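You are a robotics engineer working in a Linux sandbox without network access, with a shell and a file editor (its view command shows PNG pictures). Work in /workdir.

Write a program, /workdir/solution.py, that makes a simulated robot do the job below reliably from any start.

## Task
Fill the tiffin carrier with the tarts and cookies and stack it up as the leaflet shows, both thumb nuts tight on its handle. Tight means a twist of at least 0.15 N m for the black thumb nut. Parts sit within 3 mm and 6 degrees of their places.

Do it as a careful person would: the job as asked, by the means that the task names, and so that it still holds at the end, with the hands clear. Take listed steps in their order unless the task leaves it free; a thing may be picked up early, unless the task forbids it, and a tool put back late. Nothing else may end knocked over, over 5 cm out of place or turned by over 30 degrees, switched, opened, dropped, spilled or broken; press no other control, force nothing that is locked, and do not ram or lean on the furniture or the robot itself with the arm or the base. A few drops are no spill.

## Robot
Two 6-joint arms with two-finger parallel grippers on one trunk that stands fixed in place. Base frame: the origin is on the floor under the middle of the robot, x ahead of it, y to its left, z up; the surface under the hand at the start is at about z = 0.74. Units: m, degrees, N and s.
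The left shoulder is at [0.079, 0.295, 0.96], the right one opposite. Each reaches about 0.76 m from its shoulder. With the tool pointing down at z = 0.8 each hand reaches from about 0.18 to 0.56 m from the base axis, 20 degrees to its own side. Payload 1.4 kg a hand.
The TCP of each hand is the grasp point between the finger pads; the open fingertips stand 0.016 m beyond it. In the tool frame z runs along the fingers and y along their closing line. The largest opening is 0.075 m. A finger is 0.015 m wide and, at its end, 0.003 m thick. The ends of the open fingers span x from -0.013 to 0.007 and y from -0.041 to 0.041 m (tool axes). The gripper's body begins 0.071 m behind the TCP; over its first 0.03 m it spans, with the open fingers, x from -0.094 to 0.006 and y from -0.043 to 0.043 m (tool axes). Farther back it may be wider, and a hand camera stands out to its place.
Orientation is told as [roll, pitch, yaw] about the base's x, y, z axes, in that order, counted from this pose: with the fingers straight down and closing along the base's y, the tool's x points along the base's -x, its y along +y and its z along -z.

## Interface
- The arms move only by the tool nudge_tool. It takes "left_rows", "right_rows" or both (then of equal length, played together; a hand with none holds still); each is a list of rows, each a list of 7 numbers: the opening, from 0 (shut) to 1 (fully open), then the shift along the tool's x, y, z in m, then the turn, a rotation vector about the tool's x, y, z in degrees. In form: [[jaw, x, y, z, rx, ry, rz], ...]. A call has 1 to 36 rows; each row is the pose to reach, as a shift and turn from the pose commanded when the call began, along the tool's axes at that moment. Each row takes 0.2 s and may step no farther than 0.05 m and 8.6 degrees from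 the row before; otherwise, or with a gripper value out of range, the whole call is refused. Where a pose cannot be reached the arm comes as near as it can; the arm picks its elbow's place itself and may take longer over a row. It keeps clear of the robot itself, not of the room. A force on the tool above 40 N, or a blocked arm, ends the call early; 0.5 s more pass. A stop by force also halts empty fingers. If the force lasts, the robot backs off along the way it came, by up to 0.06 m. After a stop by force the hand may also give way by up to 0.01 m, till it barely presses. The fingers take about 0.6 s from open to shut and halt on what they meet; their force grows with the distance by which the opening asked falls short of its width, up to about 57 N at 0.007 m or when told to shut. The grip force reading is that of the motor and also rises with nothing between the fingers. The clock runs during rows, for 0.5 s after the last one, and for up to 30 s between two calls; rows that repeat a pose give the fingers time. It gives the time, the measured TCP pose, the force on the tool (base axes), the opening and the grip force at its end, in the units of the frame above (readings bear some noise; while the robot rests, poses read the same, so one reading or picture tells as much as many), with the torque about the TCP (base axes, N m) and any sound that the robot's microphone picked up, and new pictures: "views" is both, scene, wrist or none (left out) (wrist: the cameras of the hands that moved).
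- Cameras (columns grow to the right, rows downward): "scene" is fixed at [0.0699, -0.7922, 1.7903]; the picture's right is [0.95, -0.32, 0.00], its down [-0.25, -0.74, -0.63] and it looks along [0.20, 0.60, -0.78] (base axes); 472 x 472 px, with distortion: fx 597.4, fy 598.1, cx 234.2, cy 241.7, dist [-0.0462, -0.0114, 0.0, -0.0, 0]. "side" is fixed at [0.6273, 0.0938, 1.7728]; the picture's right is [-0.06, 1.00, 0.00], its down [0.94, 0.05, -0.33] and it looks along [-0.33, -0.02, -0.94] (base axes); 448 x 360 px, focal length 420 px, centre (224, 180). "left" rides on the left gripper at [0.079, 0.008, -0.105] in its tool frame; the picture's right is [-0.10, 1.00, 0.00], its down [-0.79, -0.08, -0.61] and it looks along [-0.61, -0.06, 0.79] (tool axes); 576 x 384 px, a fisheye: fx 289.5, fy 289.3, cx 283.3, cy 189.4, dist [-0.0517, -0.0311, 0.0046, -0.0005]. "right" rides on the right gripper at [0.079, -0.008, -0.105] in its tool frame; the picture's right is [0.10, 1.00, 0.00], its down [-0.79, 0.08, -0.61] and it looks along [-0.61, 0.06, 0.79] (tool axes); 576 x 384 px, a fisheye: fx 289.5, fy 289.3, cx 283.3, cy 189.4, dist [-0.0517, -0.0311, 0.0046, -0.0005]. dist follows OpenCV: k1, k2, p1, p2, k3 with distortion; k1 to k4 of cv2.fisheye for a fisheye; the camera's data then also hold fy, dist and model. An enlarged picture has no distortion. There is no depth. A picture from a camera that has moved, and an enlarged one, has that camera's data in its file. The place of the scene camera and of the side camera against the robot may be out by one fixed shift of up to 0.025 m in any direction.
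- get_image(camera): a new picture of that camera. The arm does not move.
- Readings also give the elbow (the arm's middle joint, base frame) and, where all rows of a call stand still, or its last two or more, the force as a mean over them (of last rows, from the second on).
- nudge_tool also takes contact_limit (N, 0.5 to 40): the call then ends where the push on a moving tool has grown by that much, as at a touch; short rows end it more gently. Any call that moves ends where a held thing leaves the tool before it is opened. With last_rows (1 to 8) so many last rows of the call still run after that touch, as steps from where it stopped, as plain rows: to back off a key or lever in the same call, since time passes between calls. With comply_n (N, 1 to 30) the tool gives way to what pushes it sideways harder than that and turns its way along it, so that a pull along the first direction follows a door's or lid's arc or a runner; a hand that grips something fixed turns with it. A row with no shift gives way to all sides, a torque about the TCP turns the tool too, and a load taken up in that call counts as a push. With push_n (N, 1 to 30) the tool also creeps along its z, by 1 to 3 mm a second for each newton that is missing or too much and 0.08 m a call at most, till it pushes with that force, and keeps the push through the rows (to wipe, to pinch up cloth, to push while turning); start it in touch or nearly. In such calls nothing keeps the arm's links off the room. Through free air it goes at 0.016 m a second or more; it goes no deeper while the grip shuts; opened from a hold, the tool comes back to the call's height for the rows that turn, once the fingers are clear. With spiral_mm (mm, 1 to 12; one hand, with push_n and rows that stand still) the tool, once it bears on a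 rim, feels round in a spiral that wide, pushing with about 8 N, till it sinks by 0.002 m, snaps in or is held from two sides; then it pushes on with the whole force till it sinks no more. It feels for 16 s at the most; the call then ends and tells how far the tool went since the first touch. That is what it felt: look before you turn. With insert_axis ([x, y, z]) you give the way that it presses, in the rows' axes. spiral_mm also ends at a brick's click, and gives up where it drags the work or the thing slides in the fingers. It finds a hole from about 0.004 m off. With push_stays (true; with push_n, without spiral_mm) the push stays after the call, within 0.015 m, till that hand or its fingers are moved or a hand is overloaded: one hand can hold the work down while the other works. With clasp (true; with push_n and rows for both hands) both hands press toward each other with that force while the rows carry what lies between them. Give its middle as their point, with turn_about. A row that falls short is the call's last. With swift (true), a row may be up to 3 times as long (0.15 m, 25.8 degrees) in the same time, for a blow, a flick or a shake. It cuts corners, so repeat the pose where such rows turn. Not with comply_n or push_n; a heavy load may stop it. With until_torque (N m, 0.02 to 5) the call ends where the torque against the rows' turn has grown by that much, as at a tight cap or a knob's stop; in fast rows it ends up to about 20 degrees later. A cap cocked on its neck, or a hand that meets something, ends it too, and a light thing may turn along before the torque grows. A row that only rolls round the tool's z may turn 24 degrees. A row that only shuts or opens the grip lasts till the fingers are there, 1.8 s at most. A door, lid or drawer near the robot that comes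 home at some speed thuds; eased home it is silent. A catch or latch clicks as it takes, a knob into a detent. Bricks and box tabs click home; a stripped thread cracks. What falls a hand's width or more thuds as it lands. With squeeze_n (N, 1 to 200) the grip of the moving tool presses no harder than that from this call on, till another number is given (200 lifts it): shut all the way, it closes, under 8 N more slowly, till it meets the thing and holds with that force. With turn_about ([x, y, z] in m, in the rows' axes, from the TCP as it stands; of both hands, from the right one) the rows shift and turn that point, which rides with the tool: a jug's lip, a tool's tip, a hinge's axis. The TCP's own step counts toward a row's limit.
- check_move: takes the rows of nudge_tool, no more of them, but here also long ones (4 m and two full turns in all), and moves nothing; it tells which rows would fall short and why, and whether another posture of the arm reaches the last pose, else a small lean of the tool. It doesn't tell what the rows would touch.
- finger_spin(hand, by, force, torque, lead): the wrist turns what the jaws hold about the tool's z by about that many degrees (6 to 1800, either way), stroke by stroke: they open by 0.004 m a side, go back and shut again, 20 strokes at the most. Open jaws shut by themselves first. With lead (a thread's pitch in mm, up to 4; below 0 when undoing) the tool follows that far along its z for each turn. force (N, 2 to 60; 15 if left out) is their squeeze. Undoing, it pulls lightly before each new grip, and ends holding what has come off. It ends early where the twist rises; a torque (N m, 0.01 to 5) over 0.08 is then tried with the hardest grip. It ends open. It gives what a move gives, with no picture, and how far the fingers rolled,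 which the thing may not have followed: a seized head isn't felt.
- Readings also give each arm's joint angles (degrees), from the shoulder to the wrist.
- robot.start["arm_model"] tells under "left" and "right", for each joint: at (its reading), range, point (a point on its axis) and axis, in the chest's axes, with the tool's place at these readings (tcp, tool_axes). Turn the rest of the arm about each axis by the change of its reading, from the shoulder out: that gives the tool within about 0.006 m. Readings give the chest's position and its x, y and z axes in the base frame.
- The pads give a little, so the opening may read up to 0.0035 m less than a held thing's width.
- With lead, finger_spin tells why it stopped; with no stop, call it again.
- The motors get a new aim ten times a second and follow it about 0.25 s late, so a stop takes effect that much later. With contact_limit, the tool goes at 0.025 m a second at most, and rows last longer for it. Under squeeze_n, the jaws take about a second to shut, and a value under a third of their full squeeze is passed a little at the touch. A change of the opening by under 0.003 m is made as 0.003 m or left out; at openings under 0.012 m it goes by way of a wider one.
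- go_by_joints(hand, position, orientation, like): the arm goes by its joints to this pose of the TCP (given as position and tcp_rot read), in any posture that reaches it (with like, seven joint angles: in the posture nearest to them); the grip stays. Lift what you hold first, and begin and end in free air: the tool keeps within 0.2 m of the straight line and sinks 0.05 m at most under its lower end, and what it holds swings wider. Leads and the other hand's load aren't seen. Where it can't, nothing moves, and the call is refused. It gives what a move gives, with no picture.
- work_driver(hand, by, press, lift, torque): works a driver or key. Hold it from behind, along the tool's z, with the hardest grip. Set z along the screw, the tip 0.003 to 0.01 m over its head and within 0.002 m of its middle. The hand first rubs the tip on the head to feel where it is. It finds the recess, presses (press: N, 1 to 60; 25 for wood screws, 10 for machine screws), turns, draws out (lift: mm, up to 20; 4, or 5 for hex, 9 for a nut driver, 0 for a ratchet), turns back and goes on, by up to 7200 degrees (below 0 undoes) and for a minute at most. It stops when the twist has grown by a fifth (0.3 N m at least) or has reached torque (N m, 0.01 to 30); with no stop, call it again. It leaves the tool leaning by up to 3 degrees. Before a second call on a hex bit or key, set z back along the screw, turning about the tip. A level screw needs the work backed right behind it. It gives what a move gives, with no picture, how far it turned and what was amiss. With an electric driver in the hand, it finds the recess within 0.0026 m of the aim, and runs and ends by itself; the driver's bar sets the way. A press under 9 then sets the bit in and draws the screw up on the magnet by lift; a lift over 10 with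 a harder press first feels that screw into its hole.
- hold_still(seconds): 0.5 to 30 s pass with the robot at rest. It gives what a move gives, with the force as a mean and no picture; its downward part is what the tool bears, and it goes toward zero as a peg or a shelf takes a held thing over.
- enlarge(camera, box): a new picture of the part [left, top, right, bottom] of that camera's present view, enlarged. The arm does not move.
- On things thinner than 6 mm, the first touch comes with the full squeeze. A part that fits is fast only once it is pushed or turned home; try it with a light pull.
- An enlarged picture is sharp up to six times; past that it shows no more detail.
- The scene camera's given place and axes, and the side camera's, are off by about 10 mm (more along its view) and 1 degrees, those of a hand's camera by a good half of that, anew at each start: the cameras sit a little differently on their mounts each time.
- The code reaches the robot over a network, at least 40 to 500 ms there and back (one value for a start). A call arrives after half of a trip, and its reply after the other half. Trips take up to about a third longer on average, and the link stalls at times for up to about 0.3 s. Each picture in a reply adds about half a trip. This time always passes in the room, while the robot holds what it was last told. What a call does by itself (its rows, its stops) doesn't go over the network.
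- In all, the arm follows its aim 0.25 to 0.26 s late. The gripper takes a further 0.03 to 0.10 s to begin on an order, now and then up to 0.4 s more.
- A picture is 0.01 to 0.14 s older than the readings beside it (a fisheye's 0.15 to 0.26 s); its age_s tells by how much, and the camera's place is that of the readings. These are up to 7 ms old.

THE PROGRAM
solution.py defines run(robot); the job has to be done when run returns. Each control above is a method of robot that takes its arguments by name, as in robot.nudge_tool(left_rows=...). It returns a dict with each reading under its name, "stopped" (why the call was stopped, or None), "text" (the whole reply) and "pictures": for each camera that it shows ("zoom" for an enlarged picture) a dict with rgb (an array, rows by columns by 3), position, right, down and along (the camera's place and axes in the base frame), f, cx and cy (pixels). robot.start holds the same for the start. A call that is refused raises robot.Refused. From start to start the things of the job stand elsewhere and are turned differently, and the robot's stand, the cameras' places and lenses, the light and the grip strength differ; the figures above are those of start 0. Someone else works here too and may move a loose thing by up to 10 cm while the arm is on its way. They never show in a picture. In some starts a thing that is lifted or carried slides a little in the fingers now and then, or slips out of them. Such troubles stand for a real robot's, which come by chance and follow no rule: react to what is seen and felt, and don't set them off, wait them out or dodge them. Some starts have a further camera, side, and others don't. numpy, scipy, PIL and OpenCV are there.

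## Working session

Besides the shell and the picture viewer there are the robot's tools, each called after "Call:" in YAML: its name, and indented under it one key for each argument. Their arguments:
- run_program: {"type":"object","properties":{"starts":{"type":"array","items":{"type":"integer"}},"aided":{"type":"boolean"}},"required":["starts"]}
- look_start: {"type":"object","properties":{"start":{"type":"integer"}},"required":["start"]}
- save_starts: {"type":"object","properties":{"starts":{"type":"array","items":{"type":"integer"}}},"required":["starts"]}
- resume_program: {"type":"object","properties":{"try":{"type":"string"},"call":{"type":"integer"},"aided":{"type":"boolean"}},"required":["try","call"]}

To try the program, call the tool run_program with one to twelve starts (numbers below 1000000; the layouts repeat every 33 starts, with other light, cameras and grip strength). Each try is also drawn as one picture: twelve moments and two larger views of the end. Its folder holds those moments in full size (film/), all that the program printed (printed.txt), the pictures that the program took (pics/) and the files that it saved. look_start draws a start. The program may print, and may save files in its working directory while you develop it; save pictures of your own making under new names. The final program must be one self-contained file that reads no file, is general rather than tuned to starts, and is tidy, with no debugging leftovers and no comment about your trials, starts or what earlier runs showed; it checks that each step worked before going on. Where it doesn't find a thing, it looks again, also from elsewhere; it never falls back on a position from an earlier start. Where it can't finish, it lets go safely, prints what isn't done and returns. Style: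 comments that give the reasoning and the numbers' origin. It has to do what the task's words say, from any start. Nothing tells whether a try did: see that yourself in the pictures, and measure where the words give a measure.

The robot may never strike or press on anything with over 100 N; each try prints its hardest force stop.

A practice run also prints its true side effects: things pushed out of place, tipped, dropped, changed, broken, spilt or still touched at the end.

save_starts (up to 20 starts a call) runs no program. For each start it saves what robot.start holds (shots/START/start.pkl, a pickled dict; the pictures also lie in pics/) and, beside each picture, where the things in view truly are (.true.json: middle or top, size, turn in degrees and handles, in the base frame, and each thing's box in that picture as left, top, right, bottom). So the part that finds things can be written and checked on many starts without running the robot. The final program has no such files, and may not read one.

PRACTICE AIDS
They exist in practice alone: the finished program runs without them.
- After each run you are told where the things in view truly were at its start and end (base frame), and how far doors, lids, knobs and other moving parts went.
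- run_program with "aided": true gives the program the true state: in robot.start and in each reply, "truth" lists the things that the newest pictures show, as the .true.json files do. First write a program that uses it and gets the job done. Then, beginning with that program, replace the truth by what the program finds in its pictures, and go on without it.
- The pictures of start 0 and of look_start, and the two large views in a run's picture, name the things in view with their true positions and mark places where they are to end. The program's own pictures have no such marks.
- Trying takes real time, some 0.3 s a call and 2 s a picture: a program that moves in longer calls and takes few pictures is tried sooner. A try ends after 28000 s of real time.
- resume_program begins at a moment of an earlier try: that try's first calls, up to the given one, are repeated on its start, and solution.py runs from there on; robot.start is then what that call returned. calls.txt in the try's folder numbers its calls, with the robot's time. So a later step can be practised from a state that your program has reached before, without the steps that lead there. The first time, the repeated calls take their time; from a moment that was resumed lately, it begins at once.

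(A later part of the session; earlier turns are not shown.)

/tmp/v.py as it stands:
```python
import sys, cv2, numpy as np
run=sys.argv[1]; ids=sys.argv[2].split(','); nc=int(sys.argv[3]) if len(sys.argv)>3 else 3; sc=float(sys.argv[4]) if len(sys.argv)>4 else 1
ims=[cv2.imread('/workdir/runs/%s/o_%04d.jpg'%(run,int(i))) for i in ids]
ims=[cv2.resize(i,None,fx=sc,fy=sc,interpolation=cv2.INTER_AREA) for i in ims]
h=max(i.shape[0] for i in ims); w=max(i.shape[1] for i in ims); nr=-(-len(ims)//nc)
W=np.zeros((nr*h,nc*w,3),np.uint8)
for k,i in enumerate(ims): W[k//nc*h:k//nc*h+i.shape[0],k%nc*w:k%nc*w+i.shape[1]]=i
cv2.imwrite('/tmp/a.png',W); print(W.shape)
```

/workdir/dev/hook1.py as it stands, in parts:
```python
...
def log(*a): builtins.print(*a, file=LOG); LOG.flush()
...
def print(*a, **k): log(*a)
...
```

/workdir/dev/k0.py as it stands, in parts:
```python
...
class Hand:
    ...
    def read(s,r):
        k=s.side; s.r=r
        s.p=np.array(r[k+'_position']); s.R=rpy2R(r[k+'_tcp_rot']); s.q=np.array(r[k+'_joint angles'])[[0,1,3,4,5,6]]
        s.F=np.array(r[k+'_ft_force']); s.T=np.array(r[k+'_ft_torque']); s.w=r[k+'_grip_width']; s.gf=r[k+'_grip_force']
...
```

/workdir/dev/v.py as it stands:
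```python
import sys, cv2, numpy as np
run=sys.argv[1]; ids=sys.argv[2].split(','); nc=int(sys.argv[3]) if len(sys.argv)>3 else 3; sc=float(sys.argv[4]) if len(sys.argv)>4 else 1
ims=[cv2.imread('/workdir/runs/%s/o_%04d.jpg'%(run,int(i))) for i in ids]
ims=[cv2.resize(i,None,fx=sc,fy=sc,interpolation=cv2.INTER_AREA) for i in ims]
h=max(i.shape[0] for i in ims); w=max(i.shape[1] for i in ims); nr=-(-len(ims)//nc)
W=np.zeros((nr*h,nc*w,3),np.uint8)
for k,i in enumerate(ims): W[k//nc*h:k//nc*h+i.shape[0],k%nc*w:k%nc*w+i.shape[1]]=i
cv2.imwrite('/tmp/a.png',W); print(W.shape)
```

```bash
cd /workdir && python dev/v.py 039_start44 504,506,509,574,576,579 3 0.6; grep -n "^50[4-9] \|^51[01] \|^57[4-9] " -A1 runs/039_start44/calls.log | cut -c1-220; grep -h "grip 26.4" runs/039_start*/log.txt | awk '{print $5, $7}' | sort -n | awk '{printf "%s/%s ", $1,$2}'
```

```text
(692, 1038, 3)
559:505 right rows 13 pos [0.545, -0.262, 0.765] rot [-0.3, -30.7, -3.0] F [3.7, 0.6, -1.1] w 41.4 gf 0.1 
560-      follow shake off -0.5 -0.7 0.1 -0.1 0.2 0.0
561:507 right rows 4 pos [0.5448, -0.2623, 0.7647] rot [-0.3, -30.6, -3.1] F [0.5, 0.8, 0.0] w 20.9 gf 8.4 {'squeeze_n': 200}
562:508 right rows 8 pos [0.5435, -0.2621, 0.8074] rot [-0.3, -30.5, -3.0] F [-0.2, -0.3, -1.3] w 26.3 gf 0.0 
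563-      follow  off -1.5 0.2 -2.2 0.0 0.1 0.1
564:510 right rows 8 pos [0.5459, -0.2621, 0.7668] rot [-0.3, -30.7, -3.0] F [0.0, -0.2, 0.3] w 26.3 gf 0.1 
565-      follow  off 1.1 0.2 2.1 -0.0 -0.1 0.1
566:511 right rows 3 pos [0.5453, -0.262, 0.7652] rot [-0.3, -30.6, -3.0] F [0.6, -0.6, 0.6] w 35.3 gf 0.0 
567-512 right rows 16 pos [0.5453, -0.2628, 0.8098] rot [-0.2, -30.6, -2.9] F [0.7, -0.1, 0.9] w 35.3 gf 0.0 
--
622:575 right rows 14 pos [0.5462, -0.2615, 0.764] rot [0.3, -30.9, 12.6] F [-0.7, 0.2, 0.2] w 41.0 gf 0.1 
623-      follow shake off -0.2 -0.1 0.8 0.2 -0.0 0.0
624:577 right rows 4 pos [0.5462, -0.261, 0.764] rot [0.2, -30.9, 12.7] F [-0.1, -0.7, -0.3] w 25.9 gf 0.1 {'squeeze_n': 200}
625:578 right rows 8 pos [0.5452, -0.2618, 0.8064] rot [0.3, -30.4, 12.6] F [0.2, -0.8, -1.9] w 25.9 gf 0.0 
626-      follow  off -1.3 -0.8 -2.5 -0.0 0.5 -0.0
20.9/8.4 23.8/4.9 23.8/5.1 23.8/5.1 24.7/3.2 24.8/2.9 24.8/3.0 24.8/3.2 24.8/3.2 24.8/3.2 24.8/3.3 24.8/3.7 24.9/2.7 24.9/3.2 25.0/2.4 25.0/2.9 25.0/2.9 25.0/2.9 25.0/3.1 25.0/3.2 25.0/3.8 25.2/2.0 25.2/2.3 25.2/2.3 25.2/2.6 25.2/2.8 25.2/2.8 25.2/2.8 25.2/2.8 25.2/3.0 25.2/3.0 25.2/3.3 25.2/3.3 25.3/2.5 25.3/2.6 25.3/2.9 25.4/2.6 25.4/3.0 25.5/2.1 25.5/2.2 25.5/2.2 25.5/2.3 25.5/2.3 25.5/2.5 25.5/2.5 25.5/2.5 25.5/2.6 25.5/2.7 25.5/2.7 25.5/2.8 25.5/2.8 25.5/2.8 25.5/2.9 25.5/3.1 25.5/3.2 25.5/3.3 25.6/1.8 25.6/1.9 25.6/2.0 25.6/2.1 25.6/2.1 25.6/2.2 25.6/2.4 25.6/2.4 25.6/2.5 25.6/2.5 25.6/2.6 25.6/2.6 25.6/2.7 25.6/2.8 25.6/2.9 25.7/2.0 25.7/2.3 25.7/2.3 25.8/1.7 25.8/2.1 25.8/2.2 25.8/2.7 25.8/2.7 25.8/3.3 25.9/0.0 25.9/0.0 25.9/0.1 25.9/0.1 25.9/0.1 25.9/0.1 25.9/0.1 25.9/0.7 25.9/1.7 26.0/0.2 26.0/0.5 26.0/0.7 26.0/0.9 26.2/1.2 26.2/1.4 26.2/1.4 26.2/1.5 26.2/1.6 26.2/1.6 26.2/1.7 26.2/1.8 26.2/1.8 26.2/1.8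 26.2/1.8 26.2/2.0 26.2/2.0 26.2/2.0 26.2/2.0 26.2/2.0 26.2/2.2 26.2/2.2 26.2/2.3 26.2/2.4 26.2/2.4 26.2/2.4 26.3/0.1 26.3/0.1 26.3/1.5 26.3/1.5 26.3/1.6 26.3/1.6 26.3/1.6 26.3/1.7 26.3/1.7 26.3/1.7 26.3/1.8 26.3/1.8 26.3/1.8 26.3/2.0 26.3/2.1 26.3/2.1 26.3/2.2 26.3/2.4 26.4/1.6 26.4/1.7 26.4/2.0 26.4/2.0 26.4/2.1 26.4/2.5 26.4/2.7 26.5/1.6 26.5/1.7 26.5/2.1 26.5/2.2 26.5/2.2 26.5/2.2 26.5/2.3 26.6/0.0 26.6/0.0 26.6/0.1 26.6/0.1 26.6/0.1 26.6/0.1 26.6/0.1 26.6/0.2 26.6/0.9 26.6/1.3 26.6/1.3 26.6/1.4 26.6/1.4 26.6/1.5 26.6/1.6 26.6/1.6 26.6/1.7 26.6/1.7 26.6/1.9 26.6/1.9 26.6/1.9 26.6/2.0 26.6/2.0 26.6/2.0 26.6/2.0 26.6/2.0 26.6/2.1 26.7/2.0 26.7/2.3 26.8/0.0 26.8/0.1 26.8/1.2 26.8/1.6 26.9/4.4 27.4/3.8 27.4/5.0 
```

View /tmp/a.png

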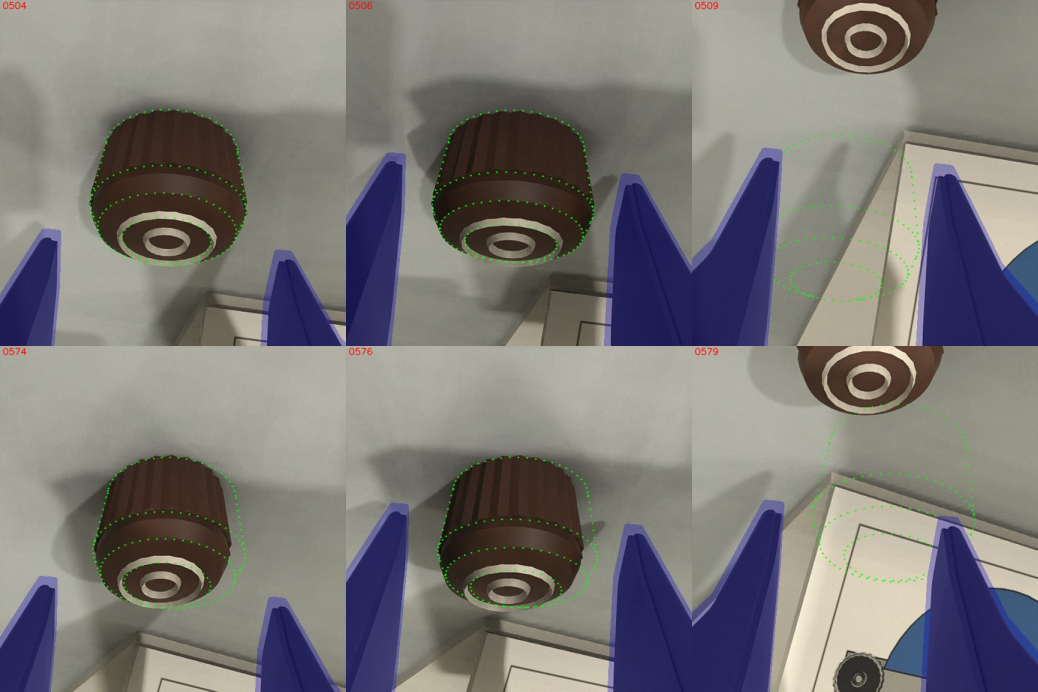

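```bash
cd /workdir && cat > /tmp/t.py <<'EOF'
import re,glob
for d in sorted(glob.glob('runs/039_start*')):
    L=open(d+'/log.txt').read(); C={}
    for l in open(d+'/calls.log'):
        m=re.match(r'(\d+) (\w+) rows (\d+).* w ([\d.]+) gf ([\d.]+)',l)
        if m: C[int(m[1])]=(m[2],float(m[4]),float(m[5]))
    out=[]
    for m in re.finditer(r'(\d+) grip 26.4',L):
        n=int(m[1]); prev=max(k for k in C if k<n); st='[%d nudge_tool] stopped'%n in L
        out.append('%d%s%s %.1f>%.1f/%.1f>%.1f/%.1f'%(n,C[n][0][0],'*' if st else '',C[prev][1],C[n][1],C[n][2],C[n+1][1],C[n+1][2]))
    print(d[-7:],' | '.join(out))
EOF
python /tmp/t.py; sed -n 505,510p runs/039_start44/calls.txt | cut -c1-300
```

```text
start33 73r* 40.9>26.2/1.6>26.2/1.9 | 99l* 41.3>25.2/2.8>25.2/2.8 | 123r* 41.3>25.2/2.8>25.2/3.0 | 146r* 40.9>25.5/2.1>25.5/2.6 | 175l* 35.0>26.2/1.8>26.2/1.4 | 192l* 35.3>25.2/3.3>25.2/3.4 | 310r* 41.6>25.5/3.2>25.5/2.8 | 339l* 41.3>25.2/2.6>25.2/2.8 | 364r* 41.6>25.2/2.8>25.2/3.6 | 389r* 41.3>25.5/2.9>25.5/3.0 | 406r* 41.6>25.2/3.3>25.2/3.0 | 434l* 35.0>25.2/3.0>25.2/2.8 | 463r* 35.3>25.2/2.3>25.2/3.7 | 526r 41.3>24.8/3.0>24.8/3.0 | 549r* 40.9>26.2/2.4>26.2/2.4 | 585l* 41.3>25.5/2.2>25.5/3.0 | 610r* 41.3>25.5/2.6>25.5/2.3
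start34 76r* 41.0>26.3/2.1>26.3/2.0 | 101r 41.2>26.6/0.9>26.6/1.9 | 183l* 41.0>26.3/2.4>26.5/2.0 | 205r* 41.6>24.8/3.2>24.8/3.3 | 310r* 41.9>25.9/1.7>25.9/2.0 | 346l 41.2>26.6/2.0>26.6/1.7 | 373l* 41.6>25.0/2.4>25.0/3.3 | 398l* 41.0>26.5/2.3>26.5/2.4 | 427r* 34.9>26.3/1.7>26.3/1.6 | 484l 41.2>26.6/1.9>26.6/1.5 | 506r* 41.2>26.6/1.5>26.6/2.3 | 536l* 41.6>25.4/2.6>25.4/3.3 | 561l* 41.2>26.6/1.3>26.6/1.3
start35 111r* 41.0>26.3/1.8>26.3/1.9 | 139l* 41.0>26.3/1.6>26.3/1.8 | 164l* 41.3>25.2/2.8>25.2/2.6 | 193r* 41.0>26.3/1.5>26.3/2.1 | 210l* 41.2>25.5/2.8>25.5/3.3 | 239l* 35.5>25.6/2.9>25.7/2.7 | 308r* 41.0>26.3/2.0>26.3/1.9 | 335l* 41.0>26.3/1.5>26.3/1.5 | 358r* 41.3>25.4/3.0>25.4/3.0 | 383r 41.3>25.0/3.8>25.0/3.5 | 440r* 41.0>26.4/2.0>26.4/1.8 | 473l* 41.0>25.0/2.9>25.0/2.9 | 496l* 41.0>26.3/1.7>26.3/1.8 | 517r 41.3>25.6/2.4>25.6/2.8
start38 94r* 41.0>26.2/2.0>26.2/2.2 | 128l* 41.3>25.5/2.7>25.5/3.0 | 153l* 41.5>25.7/2.0>25.7/2.1 | 178l* 41.8>25.7/2.3>25.7/2.4 | 254l* 41.8>25.5/2.5>25.5/2.4 | 272r* 41.0>26.2/1.5>26.2/1.5 | 335l* 41.3>25.5/3.3>25.5/2.9 | 359l* 41.5>25.7/2.3>25.7/2.8 | 386l* 41.8>25.5/2.5>25.5/2.2 | 408l* 41.5>25.3/2.5>25.3/3.0 | 477l* 41.0>26.2/2.4>26.5/1.7 | 503r* 41.3>25.5/2.3>25.5/2.6 | 567r* 41.0>26.2/1.4>26.2/2.3 | 597r* 41.3>25.3/2.9>25.3/3.3 | 626l* 41.0>26.2/1.4>26.2/1.8
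start41 120r* 40.9>26.2/2.0>26.2/2.4 | 142r 41.3>26.6/1.7>26.6/1.5 | 166r* 41.6>24.8/3.2>24.8/3.2 | 193r* 40.9>26.2/1.8>26.2/2.2 | 224l* 35.0>26.2/1.6>26.2/2.2 | 250l 35.3>26.6/1.6>26.6/1.7 | 317r* 35.0>26.2/2.4>26.2/2.5 | 342l* 41.6>23.8/5.1>26.6/0.1 | 402r* 35.0>26.2/2.2>26.2/1.4 | 431l 41.6>26.6/0.1>26.6/0.0 | 488r* 35.0>26.2/2.0>26.2/2.0 | 518l* 41.6>26.6/0.2>26.9/0.9 | 552l* 36.0>25.2/2.0>25.2/2.3 | 578r 35.3>26.6/1.4>26.6/1.3 | 638r* 41.6>23.8/5.1>26.2/1.9 | 724r 41.3>26.6/2.0>26.6/1.7 | 749l* 41.6>24.8/3.7>24.8/3.4 | 777l* 40.9>26.2/1.8>26.2/1.5 | 800r* 41.6>24.8/2.9>24.8/2.6 | 828r* 35.0>26.2/1.7>26.2/2.0 | 855l* 35.0>26.2/2.0>26.2/2.3 | 915l* 40.9>26.2/2.2>26.2/2.3 | 938r 41.3>26.6/1.9>26.6/1.5 | 959r* 41.6>24.8/3.3>24.8/3.4 | 985l 41.3>26.6/2.0>26.6/1.6
start44 76r 41.0>25.6/2.6>25.6/2.4 | 98r* 41.8>25.6/2.5>25.6/2.7 | 169r* 41.8>25.6/1.8>25.6/2.3 | 201l 41.0>26.3/0.1>26.3/0.1 | 274r 41.0>25.9/0.1>25.9/0.1 | 405r* 41.0>26.3/2.2>26.3/1.8 | 433r 34.9>24.8/3.2>24.8/2.9 | 452r* 34.9>26.3/1.8>26.3/2.4 | 507r* 41.4>20.9/8.4>26.3/0.0 | 577r 41.0>25.9/0.1>25.9/0.0 | 651r 41.0>25.9/0.1>25.9/0.0 | 724r 41.0>25.9/0.0>25.9/0.1 | 801r 41.0>25.9/0.7>25.9/0.0 | 870r 41.0>25.9/0.1>25.9/0.1 | 939r 41.0>25.9/0.1>25.9/0.1 | 1008r 41.0>25.9/0.0>25.9/0.0
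start50 
start51 71r* 41.0>26.4/1.7>26.4/1.9 | 95r* 41.4>25.6/2.7>25.6/2.3 | 122r* 41.6>25.8/2.7>25.8/2.3 | 143r* 41.8>25.6/2.1>25.8/1.5 | 171l 35.2>25.6/2.8>25.6/2.2 | 190l* 35.6>25.6/2.5>25.6/2.8 | 211r* 35.8>25.6/2.2>25.6/2.8 | 231l* 35.6>25.6/1.9>25.6/2.6 | 259l* 35.6>25.6/2.6>25.6/2.8 | 288l* 35.6>25.2/3.0>25.2/2.8 | 352l* 41.2>25.0/3.1>25.0/3.7 | 375r* 41.2>26.4/2.7>26.4/0.9 | 398r* 41.4>25.0/3.2>25.0/4.0 | 418r* 41.0>26.4/2.0>26.4/1.7 | 476r* 41.0>26.4/2.1>26.4/2.1 | 506l* 41.2>26.4/1.6>26.4/1.6 | 531r* 41.4>25.6/2.1>25.6/2.6 | 554r* 41.6>25.6/2.4>25.6/2.8 | 581r* 35.6>25.6/2.0>25.6/2.7
start56 89r* 40.9>26.2/2.3>26.4/2.5 | 113r 41.4>26.6/1.4>26.6/0.8 | 144l 41.3>26.6/2.0>26.6/2.2 | 174r 41.4>26.7/2.3>26.7/1.7 | 206r* 35.7>25.5/2.2>25.6/2.6 | 264r* 41.5>23.8/4.9>26.6/0.1 | 643r 41.5>26.6/0.1>26.6/0.0
start59 109l* 41.1>26.5/2.1>26.5/1.5 | 141r* 41.1>26.5/2.2>26.5/2.2 | 163r 41.3>26.8/1.2>26.8/1.4 | 192l* 41.1>26.3/1.7>26.3/1.9 | 229l* 35.1>26.5/1.7>26.5/1.6 | 290l* 41.1>26.5/2.2>26.5/1.8 | 316r* 41.6>24.7/3.2>24.7/3.2 | 348r* 41.9>25.5/2.3>25.5/2.2 | 377r* 41.1>26.3/2.1>26.3/1.7 | 393r 41.3>26.8/1.6>26.5/1.7 | 458r* 41.6>25.2/2.3>25.2/3.0 | 547r* 41.1>26.5/2.2>26.5/2.1 | 577l* 41.6>26.8/0.1>26.8/0.0 | 640r* 41.1>26.3/1.6>26.3/1.1 | 665l 41.6>26.8/0.0>26.8/0.0 | 719l* 41.6>25.0/2.9>25.2/3.8 | 740r* 41.1>26.5/1.6>26.5/1.8 | 833l 41.1>26.0/0.5>26.0/0.2 | 871l 35.1>26.0/0.9>26.0/1.1
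start60 107l 41.3>26.6/2.1>26.6/1.9 | 130l* 41.5>25.8/2.2>25.8/2.1 | 153l* 41.8>25.5/2.5>25.6/2.5 | 180l* 41.5>25.0/2.9>25.0/3.3 | 212l* 34.9>26.2/1.8>26.2/1.9 | 247l* 34.9>26.2/1.2>26.2/2.0 | 300l 41.3>26.6/2.0>26.6/2.1 | 326l* 41.5>25.8/3.3>25.8/2.2 | 434l* 41.8>25.5/2.8>25.5/2.7 | 459l* 41.5>24.9/2.7>25.0/3.7 | 716l 40.9>26.2/2.0>26.2/2.2 | 736l 41.3>26.6/1.6>26.6/1.3 | 773l* 35.5>25.3/2.6>25.3/3.3 | 807l* 34.9>26.4/2.5>26.4/2.2 | 833l 35.2>26.7/2.0>26.7/1.8 | 866l 35.7>27.4/3.8>26.7/0.1
start65 83r* 41.4>24.9/3.2>24.9/3.4 | 109l 41.2>26.6/1.3>26.6/1.9 | 132r* 42.0>25.8/1.7>25.8/2.1 | 155r* 41.7>25.8/2.1>25.8/2.5 | 213r* 41.7>25.5/2.8>25.5/3.2 | 235r 41.4>26.6/1.7>26.6/0.8 | 260r* 41.7>25.8/2.7>25.8/2.1 | 281l* 40.9>26.3/1.6>26.3/1.9 | 300r* 41.7>25.5/2.7>25.5/2.4 | 331r* 35.6>26.6/0.1>26.6/0.1 | 388r 35.6>26.6/0.1>26.6/0.0 | 444r 35.6>26.6/0.0>26.6/0.0 | 499r 35.6>26.6/0.0>26.6/0.0 | 552r 35.6>26.6/0.1>26.6/0.0 | 611r 35.6>26.3/0.1>26.6/0.0 | 666r 35.6>27.4/5.0>26.6/0.1 | 723r* 35.0>26.3/1.8>26.3/1.8 | 751r 35.3>26.6/1.9>26.6/1.9 | 773l 35.0>26.9/4.4>26.0/0.0 | 810r* 35.6>25.5/3.1>25.5/2.6 | 838l 35.0>26.0/0.2>26.0/0.0 | 875l 35.0>26.0/0.7>26.0/0.5
505 1426.1 s nudge_tool
506 1426.4 s enlarge
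507 1427.9 s nudge_tool
508 1430.4 s nudge_tool
509 1430.7 s enlarge
510 1433.4 s nudge_tool
```

```bash
cd /workdir && p() { awk -v a=$2 -v b=$3 '{n=$1; if ($1=="=====") n=$NF; gsub(/\[/,"",n)} n+0>=a && !f {f=1} n+0>b && f {exit} f' runs/039_start$1/log.txt | cut -c1-210 | grep -v "in hand\|^ stock"; }; p 44 160 208; echo; p 59 450 582; echo; p 65 300 337
```

```text
   161 examine pineapple doubt 0.06 -> pineapple lean 1 score 0.62 lead 0.17 d 2.2 1.4 0.3 (0.4s)
 161 pick pineapple at 294.0 -446.8 740.3 lean 1 right cost 6.2 yaw -51 tilt 30 -> 463.9 -69.2 757.6 lean 0 yaw -49 tilt 30
   163 fit pineapple 0.70 d 0.1 0.1 0.2 -0.2 0.2 -0.0
   165 fit pineapple 0.65 d -0.3 0.0 0.5 -0.3 0.3 0.0
   168 fit pineapple 0.71 d 0.2 0.8 0.1 -0.5 0.3 -0.0
  [169 nudge_tool] stopped in row 2 (right hand): the held thing left the tool; the commanded pose is now the measured one
   169 grip 26.4 -> 25.6 F 1.8
   171 fit pineapple 0.75 d -0.3 -0.5 0.1 -0.9 -0.0 0.5
   173 fit base 0.76 d 2.8 0.7 -1.4 -0.2 -0.2 0.0
   173 fit pineapple 0.85 d 0.1 0.4 -0.1 0.1 0.1 -0.2
        vs truth -0.1 -0.2 -0.8 along 0.5
   176 fit base 0.78 d 0.2 0.5 0.1 -0.2 -0.2 0.1
   176 fit pineapple 0.80 d -0.8 0.3 -0.1 -0.3 -0.2 0.1
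        vs truth 0.5 -0.9 0.2 along 0.8
   180 fit base 0.78 d -0.4 0.4 -0.0 -0.3 -0.1 -0.0
   180 fit pineapple 0.74 d -0.5 0.0 1.1 -1.0 1.3 -0.1
        vs truth -0.1 0.1 0.4 along -0.3
   184 fit base 0.77 d 0.2 -0.1 0.1 -0.3 -0.1 0.1
   184 fit pineapple 0.78 d -0.2 -0.2 0.5 -1.3 0.2 -0.2
        vs truth -0.4 -0.9 -0.4 along 0.5
   188 grip 35.4 -> 35.3 F 0.1
   190 fit base 0.76 d -0.1 -1.3 -0.1 -0.2 -0.1 -0.1
   190 fit pineapple 0.82 d -1.5 -1.7 -0.1 -0.1 -0.1 0.0
        vs truth -0.1 -0.7 -0.4 along 0.6
===== put_in ['pineapple'] 190
 190 pick pineapple at 216.0 -112.0 740.0 lean 0 left cost 8.5 yaw -93 tilt 20 -> 421.9 -68.9 756.3 lean 0 yaw 27 tilt 20
   194 examine pineapple doubt 0.11 -> pineapple lean 1 score 0.62 lead 0.21 d -0.1 -4.1 2.2 (0.7s)
 194 pick pineapple at 215.8 -116.3 742.2 lean 1 left cost 8.2 yaw -93 tilt 21 -> 421.9 -68.9 756.3 lean 0 yaw 27 tilt 20
   196 fit pineapple 0.66 d -0.4 0.3 0.4 -0.4 0.2 -0.0
   198 fit pineapple 0.62 d 0.5 0.4 0.5 -0.3 0.3 0.0
   200 fit pineapple 0.63 d 0.0 -0.8 -0.2 -0.7 -0.1 0.0
   201 grip 26.4 -> 26.3 F 0.1
   203 fit pineapple 0.13 d 4.5 -3.0 3.4 0.9 -0.6 0.3  FAILED
   205 grip 35.4 -> 35.3 F 0.1
Setback with the four pineapple pastries: the pineapple did not come up with the hand.
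===== recover [] 206

   450 examine cashew doubt 0.03 -> cashew lean 2 score 0.61 lead 0.35 d 0.7 2.2 2.2 (1.1s)
 450 pick cashew at 614.2 -177.5 742.2 lean 2 right cost 3.6 yaw -1 tilt 49 -> 549.9 119.7 815.9 lean 0 yaw 45 tilt 47
   452 fit cashew 0.63 d -0.4 0.1 0.1 0.2 -0.9 0.0
   455 fit cashew 0.65 d -0.2 0.6 -0.6 0.1 -0.6 0.0
   457 fit cashew 0.68 d 0.3 -0.8 0.1 0.1 -0.0 0.0
  [458 nudge_tool] stopped in row 3 (right hand): the held thing left the tool; the commanded pose is now the measured one
   458 grip 26.4 -> 25.2 F 2.3
   460 fit cashew 0.71 d 0.1 0.4 0.4 0.3 -0.4 -0.6
   462 fit base 0.59 d -0.3 4.6 2.6 0.9 0.1 0.1
   462 fit cashew 0.74 d 2.5 0.3 -0.8 0.5 -0.2 0.0
        vs truth 2.1 -0.2 -0.6 along 1.3
   467 fit base 0.65 d -0.1 -0.4 -0.5 0.6 0.4 -0.2
   467 fit cashew 0.66 d -0.5 0.5 -0.0 0.0 -0.0 0.0
        vs truth 0.6 -1.8 -0.1 along -0.9
   471 fit base 0.66 d -0.3 0.1 0.1 0.5 0.3 -0.1
   471 fit cashew 0.00 d 0.0 0.0 0.0 0.0 0.0 0.0  FAILED
        vs truth 0.7 -1.3 -0.5 along -0.4
Setback with the four cashew pastries: the cashew is not to be seen in the hand.
===== recover [] 471
   473 fit cashew 0.00 d 0.0 0.0 0.0 0.0 0.0 0.0  FAILED
        vs truth 0.7 -1.3 -0.5 along -0.4
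   475 fit cashew 0.79 d 0.5 1.0 0.5 0.6 -0.4 -0.2
   477 grip 35.4 -> 35.1 F 0.1
===== review [] 513
   516 fit base 0.79 d 1.9 -2.5 3.5 -0.0 -0.2 -0.2
   517 examine cashew doubt 0.00 -> chocolate lean 87 score 0.09 lead 0.05 d 12.1 -12.7 1.6 (1.6s)
   518 examine cashew doubt 0.00 -> chocolate lean 79 score 0.18 lead 0.10 d -9.3 -15.4 -3.3 (1.4s)
   519 examine cashew doubt 0.00 -> chocolate lean 87 score 0.09 lead 0.02 d 12.1 10.5 6.1 (1.2s)
   520 examine cashew doubt 0.00 -> chocolate lean 85 score 0.09 lead 0.00 d 13.5 -7.1 1.3 (1.9s)
   522 fit base 0.77 d -1.6 -0.5 1.7 -0.2 0.1 0.1
   523 examine cashew doubt 0.00 -> chocolate lean 158 score -0.02 lead 0.00 d 0.1 4.5 -6.9 (1.1s)
   524 examine cashew doubt 0.00 -> chocolate lean 82 score 0.15 lead 0.02 d -2.3 -15.9 6.2 (1.4s)
   525 examine cashew doubt 0.00 -> chocolate lean 159 score 0.06 lead 0.01 d 0.4 -5.5 -5.3 (1.4s)
   526 examine cashew doubt 0.00 -> chocolate lean 79 score 0.12 lead 0.12 d -5.2 -10.5 -0.7 (1.3s)
   528 fit base 0.82 d 0.6 2.3 -1.0 -0.2 -0.5 -0.0
   529 examine cashew doubt 0.00 -> chocolate lean 81 score 0.07 lead 0.01 d -13.2 -0.1 1.2 (0.5s)
   530 examine cashew doubt 0.00 -> chocolate lean 86 score 0.12 lead 0.01 d -4.4 -17.0 4.4 (0.7s)
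   531 examine cashew doubt 0.00 -> chocolate lean 158 score 0.09 lead 0.04 d -9.4 -9.4 3.1 (0.5s)
   532 examine cashew doubt 0.00 -> chocolate lean 85 score 0.25 lead 0.16 d -16.0 10.0 0.3 (0.9s)
   filling   off: 
===== put_in ['cashew'] 532
 532 pick cashew at 640.0 -102.0 740.0 lean 0 right cost 3.9 yaw 15 tilt 47 -> 551.6 121.4 816.3 lean 1 yaw 45 tilt 47
   536 examine cashew doubt 0.04 -> cashew lean 2 score 0.63 lead 0.35 d -0.7 4.6 2.9 (0.4s)
 536 pick cashew at 639.5 -97.2 742.9 lean 2 right cost 3.4 yaw 16 tilt 49 -> 551.6 121.4 816.3 lean 1 yaw 45 tilt 47
   538 fit cashew 0.65 d -0.5 1.5 -0.1 0.5 -0.7 0.0
   541 fit cashew 0.66 d 0.7 -0.9 0.2 0.4 -0.7 0.0
   546 fit cashew 0.73 d 0.1 0.4 -0.1 0.2 -0.0 0.0
  [547 nudge_tool] stopped in row 3 (right hand): the held thing left the tool; the commanded pose is now the measured one
   547 grip 26.4 -> 26.5 F 2.2
   549 fit cashew 0.77 d 1.2 -0.8 -0.1 0.4 -0.1 -0.4
   551 fit base 0.63 d -2.3 2.6 2.4 0.9 0.1 -0.1
   551 fit cashew 0.73 d 2.0 1.7 -0.1 0.4 -0.5 0.1
        vs truth 2.6 -0.0 -0.3 along 1.8
   555 fit base 0.65 d -0.5 -0.1 -0.6 0.5 0.4 -0.2
   555 fit cashew 0.63 d -0.5 0.8 0.6 2.8 -2.0 0.0
        vs truth 0.4 -0.3 0.3 along 0.0
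   559 grip 35.4 -> 35.4 F 0.0
   561 fit base 0.60 d 0.6 0.2 0.5 0.9 0.1 0.4
   561 fit cashew 0.61 d 0.4 -2.3 0.1 0.2 -0.2 0.0
        vs truth -0.3 -2.0 -0.2 along -1.4
===== put_in ['cashew'] 561
 561 pick cashew at 272.0 -244.0 740.0 lean 0 left cost 3.2 yaw -75 tilt 30 -> 550.1 78.2 818.1 lean 1 yaw -45 tilt 29
   566 examine cashew doubt 0.04 -> cashew lean 2 score 0.71 lead 0.26 d -3.8 -0.7 9.9 (0.9s)
 566 pick cashew at 268.0 -245.1 749.9 lean 2 left cost 3.0 yaw -77 tilt 32 -> 550.1 78.2 818.1 lean 1 yaw -45 tilt 29
   568 fit cashew 0.71 d 0.5 1.0 0.3 -0.9 0.2 -0.0
   570 fit cashew 0.76 d -0.2 0.3 0.2 -0.9 0.3 0.0
   576 fit cashew 0.78 d -0.7 0.1 -0.2 -1.1 0.2 -0.0
  [577 nudge_tool] stopped in row 3 (left hand): the held thing left the tool; the commanded pose is now the measured one
   577 grip 26.4 -> 26.8 F 0.1
   579 fit cashew 0.28 d 1.1 -0.6 6.9 -1.0 -2.3 0.1  FAILED
   581 grip 35.4 -> 35.6 F 0.1
Setback with the four cashew pastries: the cashew did not come up with the hand.
===== recover [] 582

  [300 nudge_tool] stopped in row 2 (right hand): the held thing left the tool; the commanded pose is now the measured one
   300 grip 26.4 -> 25.5 F 2.7
   302 fit chocolate 0.76 d -1.4 0.2 0.1 1.1 0.6 -0.4
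   304 fit base 0.76 d -3.7 0.1 -0.6 0.5 0.5 0.3
   304 fit chocolate 0.82 d -1.2 0.1 0.1 -0.6 1.1 -0.0
        vs truth 1.8 -1.3 1.6 along -2.7
   307 fit base 0.76 d 0.5 -0.4 0.3 0.5 0.6 -0.1
   307 fit chocolate 0.79 d -0.1 0.7 0.2 -0.5 1.3 -0.3
        vs truth 1.3 -1.3 1.1 along -2.1
   311 fit base 0.76 d -0.4 0.9 -0.1 0.5 0.6 0.1
   311 fit chocolate 0.74 d -1.0 0.7 -0.2 1.0 1.5 0.9
        vs truth 1.3 -0.7 0.7 along -1.6
   315 grip 35.4 -> 35.6 F 0.1
   317 fit base 0.78 d 0.4 -1.3 -0.1 0.5 0.5 -0.3
   317 fit chocolate 0.81 d -1.6 0.2 -0.0 0.1 0.1 0.0
        vs truth 0.1 -0.6 -0.3 along -0.2
===== review [] 317
   320 fit base 0.82 d 1.5 2.1 0.4 0.6 -0.0 0.1
   321 examine chocolate doubt 0.00 -> chocolate lean 1 score 0.77 lead 0.24 d -0.9 1.0 0.3 (1.1s)
   321 fit chocolate 0.79 d -0.0 -0.3 0.0 0.1 -0.0 0.0
        vs truth -0.7 -0.8 -0.3 along 0.1
   322 examine chocolate doubt 0.00 -> chocolate lean 2 score 0.81 lead 0.35 d -0.3 -1.0 0.0 (0.8s)
   322 fit chocolate 0.81 d 0.2 -0.4 0.0 0.2 0.2 -0.0
        vs truth -0.6 -0.9 -0.3 along 0.2
   323 examine chocolate doubt 0.00 -> chocolate lean 2 score 0.76 lead 0.40 d 1.4 -0.3 0.4 (0.6s)
   323 fit chocolate 0.77 d 0.0 -0.1 0.1 0.4 -0.0 -0.0
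        vs truth -0.4 -1.3 -0.2 along -0.4
   324 examine chocolate doubt 0.00 -> chocolate lean 2 score 0.77 lead 0.36 d -2.0 1.4 0.1 (0.9s)
   324 fit chocolate 0.78 d 0.1 -0.3 0.1 0.4 0.1 -0.0
        vs truth -0.4 -0.8 -0.2 along -0.1
   filling -21.4 -21.3 42.2 | -23.4 22.6 42.3 | 22.2 -23.6 41.8  off: 23.7 24.4 41.8
===== put_in ['chocolate'] 324
 324 pick chocolate at 404.6 -5.1 786.1 lean 0 right cost 9.8 yaw 137 tilt 30 -> 406.7 -6.5 786.2 lean 1 yaw 135 tilt 30
   326 fit base 0.78 d -2.7 -1.4 -0.3 0.5 0.6 -0.0
   326 fit chocolate 0.81 d -2.1 -1.3 -0.0 0.1 0.1 -0.0
        vs truth 0.2 -0.7 -0.3 along -0.2
   328 fit base 0.76 d 0.9 -0.6 -0.1 0.5 0.6 -0.0
   328 fit chocolate 0.73 d 0.5 -0.2 -0.0 0.2 0.1 -0.0
        vs truth -0.2 -0.3 -0.3 along 0.1
   330 fit base 0.76 d -0.1 0.6 0.2 0.5 0.6 0.1
   330 fit chocolate 0.72 d -0.1 0.2 0.0 0.1 0.1 -0.0
        vs truth 0.7 -0.7 -0.3 along -0.8
  [331 nudge_tool] stopped in row 4 (right hand): the held thing left the tool; the commanded pose is now the measured one
   331 grip 26.4 -> 26.6 F 0.1
   333 fit chocolate 0.15 d -2.9 -3.9 2.7 1.8 -0.9 -0.5  FAILED
        vs truth -1.9 -4.0 45.8 along -20.6
   335 grip 35.4 -> 35.6 F 0.1
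Setback with the four chocolate pastries: the chocolate did not come up with the hand.
===== recover [] 336
```

```bash
cd /workdir && cat dev/x18.py dev/x19.py; ls runs | tr '\n' ' '; for d in runs/03[2346]*; do echo $d; head -c 2500 $d/printed.txt; echo; done 2>/dev/null | cut -c1-400 | head -120
```

```text
RESUME = '/workdir/runs/032_start1/ck_0030.pkl'
def run(robot):
    J = make(robot)
    def width(arm, t, tag):
        v = arm.look(t.corners(12 * MM)); overlay(v, [t], '%04d' % N()); log('   look', tag, N(), 'w', arm.width * 1000)
    def take(xy, pred=lambda m: True):
        t = min(J.loose, key=lambda t: norm(pos(t.T)[:2] - xy)); t.examined = True
        m = [m for m in J.takes(t, t.T) if pred(m)][0]; assert J.pick(t, m); return t, m.arm, m
    # A: as it went before
    t = min(J.loose, key=lambda t: norm(pos(t.T)[:2] - [.193, -.112])); t.examined = True; t.T[2, 3] += .005
    takes = [m for m in J.takes(t, t.T) if m.arm.side == 'left']; m = J.move_aside(t, takes); J.pick(t, m); arm = m.arm
    J.go(arm, raised(m.end, HOVER) @ inv(arm.held)); goal = m.end @ inv(arm.held)
    for h in (10, 6, 3, 0):
        arm.follow([raised(goal, h * MM)], pace=.01, rest=0, shake=True); width(arm, t, 'h%d' % h)
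    arm.load = None; arm.grip(arm.grasp.parting); width(arm, t, 'open'); arm.follow([raised(arm.T, HOVER)]); t.T = m.end; width(arm, t, 'up')
    # B: press others straight down
    for xy, press in (((.555, -.18), 4), ((.538, -.037), 8), ((.623, -.09), 12)):
        t, arm, m = take(np.array(xy), lambda m: m.arm.side == 'right'); low = raised(arm.T, -HOVER); log('PRESS', t.name, press)
        arm.follow([raised(low, -press * MM)], pace=.005, rest=2); width(arm, t, 'pressed'); arm.load = None
        arm.grip(arm.grasp.parting); arm.follow([raised(arm.T, HOVER)]); t.T = m.start; width(arm, t, 'up')
RESUME = '/workdir/runs/032_start1/ck_0030.pkl'
def run(robot):
    J = make(robot); I = np.eye(4); rng = np.random.default_rng(0)
    def st(arm): return '%.1f/%.1f%s' % (arm.width * 1000, arm.reply[arm.side + '_grip_force'], '!' if arm.reply['stopped'] else '')
    for xy, delta in (((.555, -.18), 0.5), ((.538, -.037), -0.4), ((.623, -.09), 1.0), ((.548, .03), None), ((.23, -.247), 0.0)):
        t = min(J.loose, key=lambda t: norm(pos(t.T)[:2] - xy)); t.examined = True
        m = [m for m in J.takes(t, t.T) if m.arm.side == 'right'][0]; arm, g = m.arm, m.grasp; t.T = m.start
        J.go(arm, raised(t.T @ g.T, CLOSE), g.opening)
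        for k in range(6):
            if not J.look_at_part(arm, t): log('lost'); break
            P = t.T @ g.T; arm.follow([P], pace=.01, shake=True, rest=0); out = []
            arm.grip(0, rows=4, squeeze_n=1 + (k % 2)); out.append(st(arm))
            if delta is not None: arm.grip(arm.width + delta * MM); out.append('hold ' + st(arm))
            arm.follow([raised(P, .02)], pace=.01); out.append('up ' + st(arm))
            arm.follow([raised(P, -.007)], pace=.005, shake=True); out.append('press ' + st(arm))
            y = P[:3, 1]
            arm.play_poses(P, [shift(*y * a * MM) @ P for a in (3, 6, 6, 0, -3, -6, -6, 0)]); out.append('rub ' + st(arm))
            arm.follow([raised(P, .001)], pace=.005); arm.grip(g.opening); out.append(st(arm))
            arm.follow([raised(P, CLOSE)], pace=.01, rest=0)
            log('RES', delta, t.name, ' '.join(out))
        arm.follow([raised(arm.T, .04)])
001_start0 004_start5 005_start0 006_start0 007_start0 008_start0 008_start1 009_start0 010_start0 011_start0 012_start0 013_start0 014_start0 015_start0 016_start0 017_start0 018_start0 019_start0 020_start0 021_start0 022_start0 023_start0 024_start0 024_start11 024_start12 024_start14 024_start17 024_start2 024_start22 024_start26 024_start3 024_start4 024_start5 024_start7 025_start0 025_start11 025_start17 025_start19 025_start2 025_start22 025_start5 025_start7 026_start0 027_start0 028_start0 029_start0 030_start0 031_start0 032_start1 033_start1 034_start1 035_start0 035_start1 035_start17 035_start5 036_start1 037_start10 037_start13 037_start15 037_start16 037_start18 037_start19 037_start20 037_start21 037_start23 037_start6 037_start8 037_start9 038_start24 038_start25 038_start27 038_start28 038_start29 038_start30 038_start31 038_start32 039_start33 039_start34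 039_start35 039_start38 039_start41 039_start44 039_start50 039_start51 039_start56 039_start59 039_start60 039_start65 runs/032_start1
571 Setback with the four chocolate pastries: no hand can bring the chocolate to its place.
604 Setback with the four chocolate pastries: no hand can bring the chocolate to its place.
666 Setback with the four chocolate pastries: no hand can bring the chocolate to its place.
700 Setback with the four chocolate pastries: no hand can bring the chocolate to its place.
732 Setback with the four chocolate pastries: no hand can bring the chocolate to its place.
764 Setback with the four chocolate pastries: no hand can bring the chocolate to its place.
796 Setback with the four chocolate pastries: no hand can bring the chocolate to its place.
828 Setback with the four chocolate pastries: no hand can bring the chocolate to its place.
829 Not done: the four chocolate pastries, the pink tier, the four cashew pastries, the lid, the handle, putting on the nuts, tightening the nuts.

runs/033_start1

runs/034_start1

runs/036_start1
```

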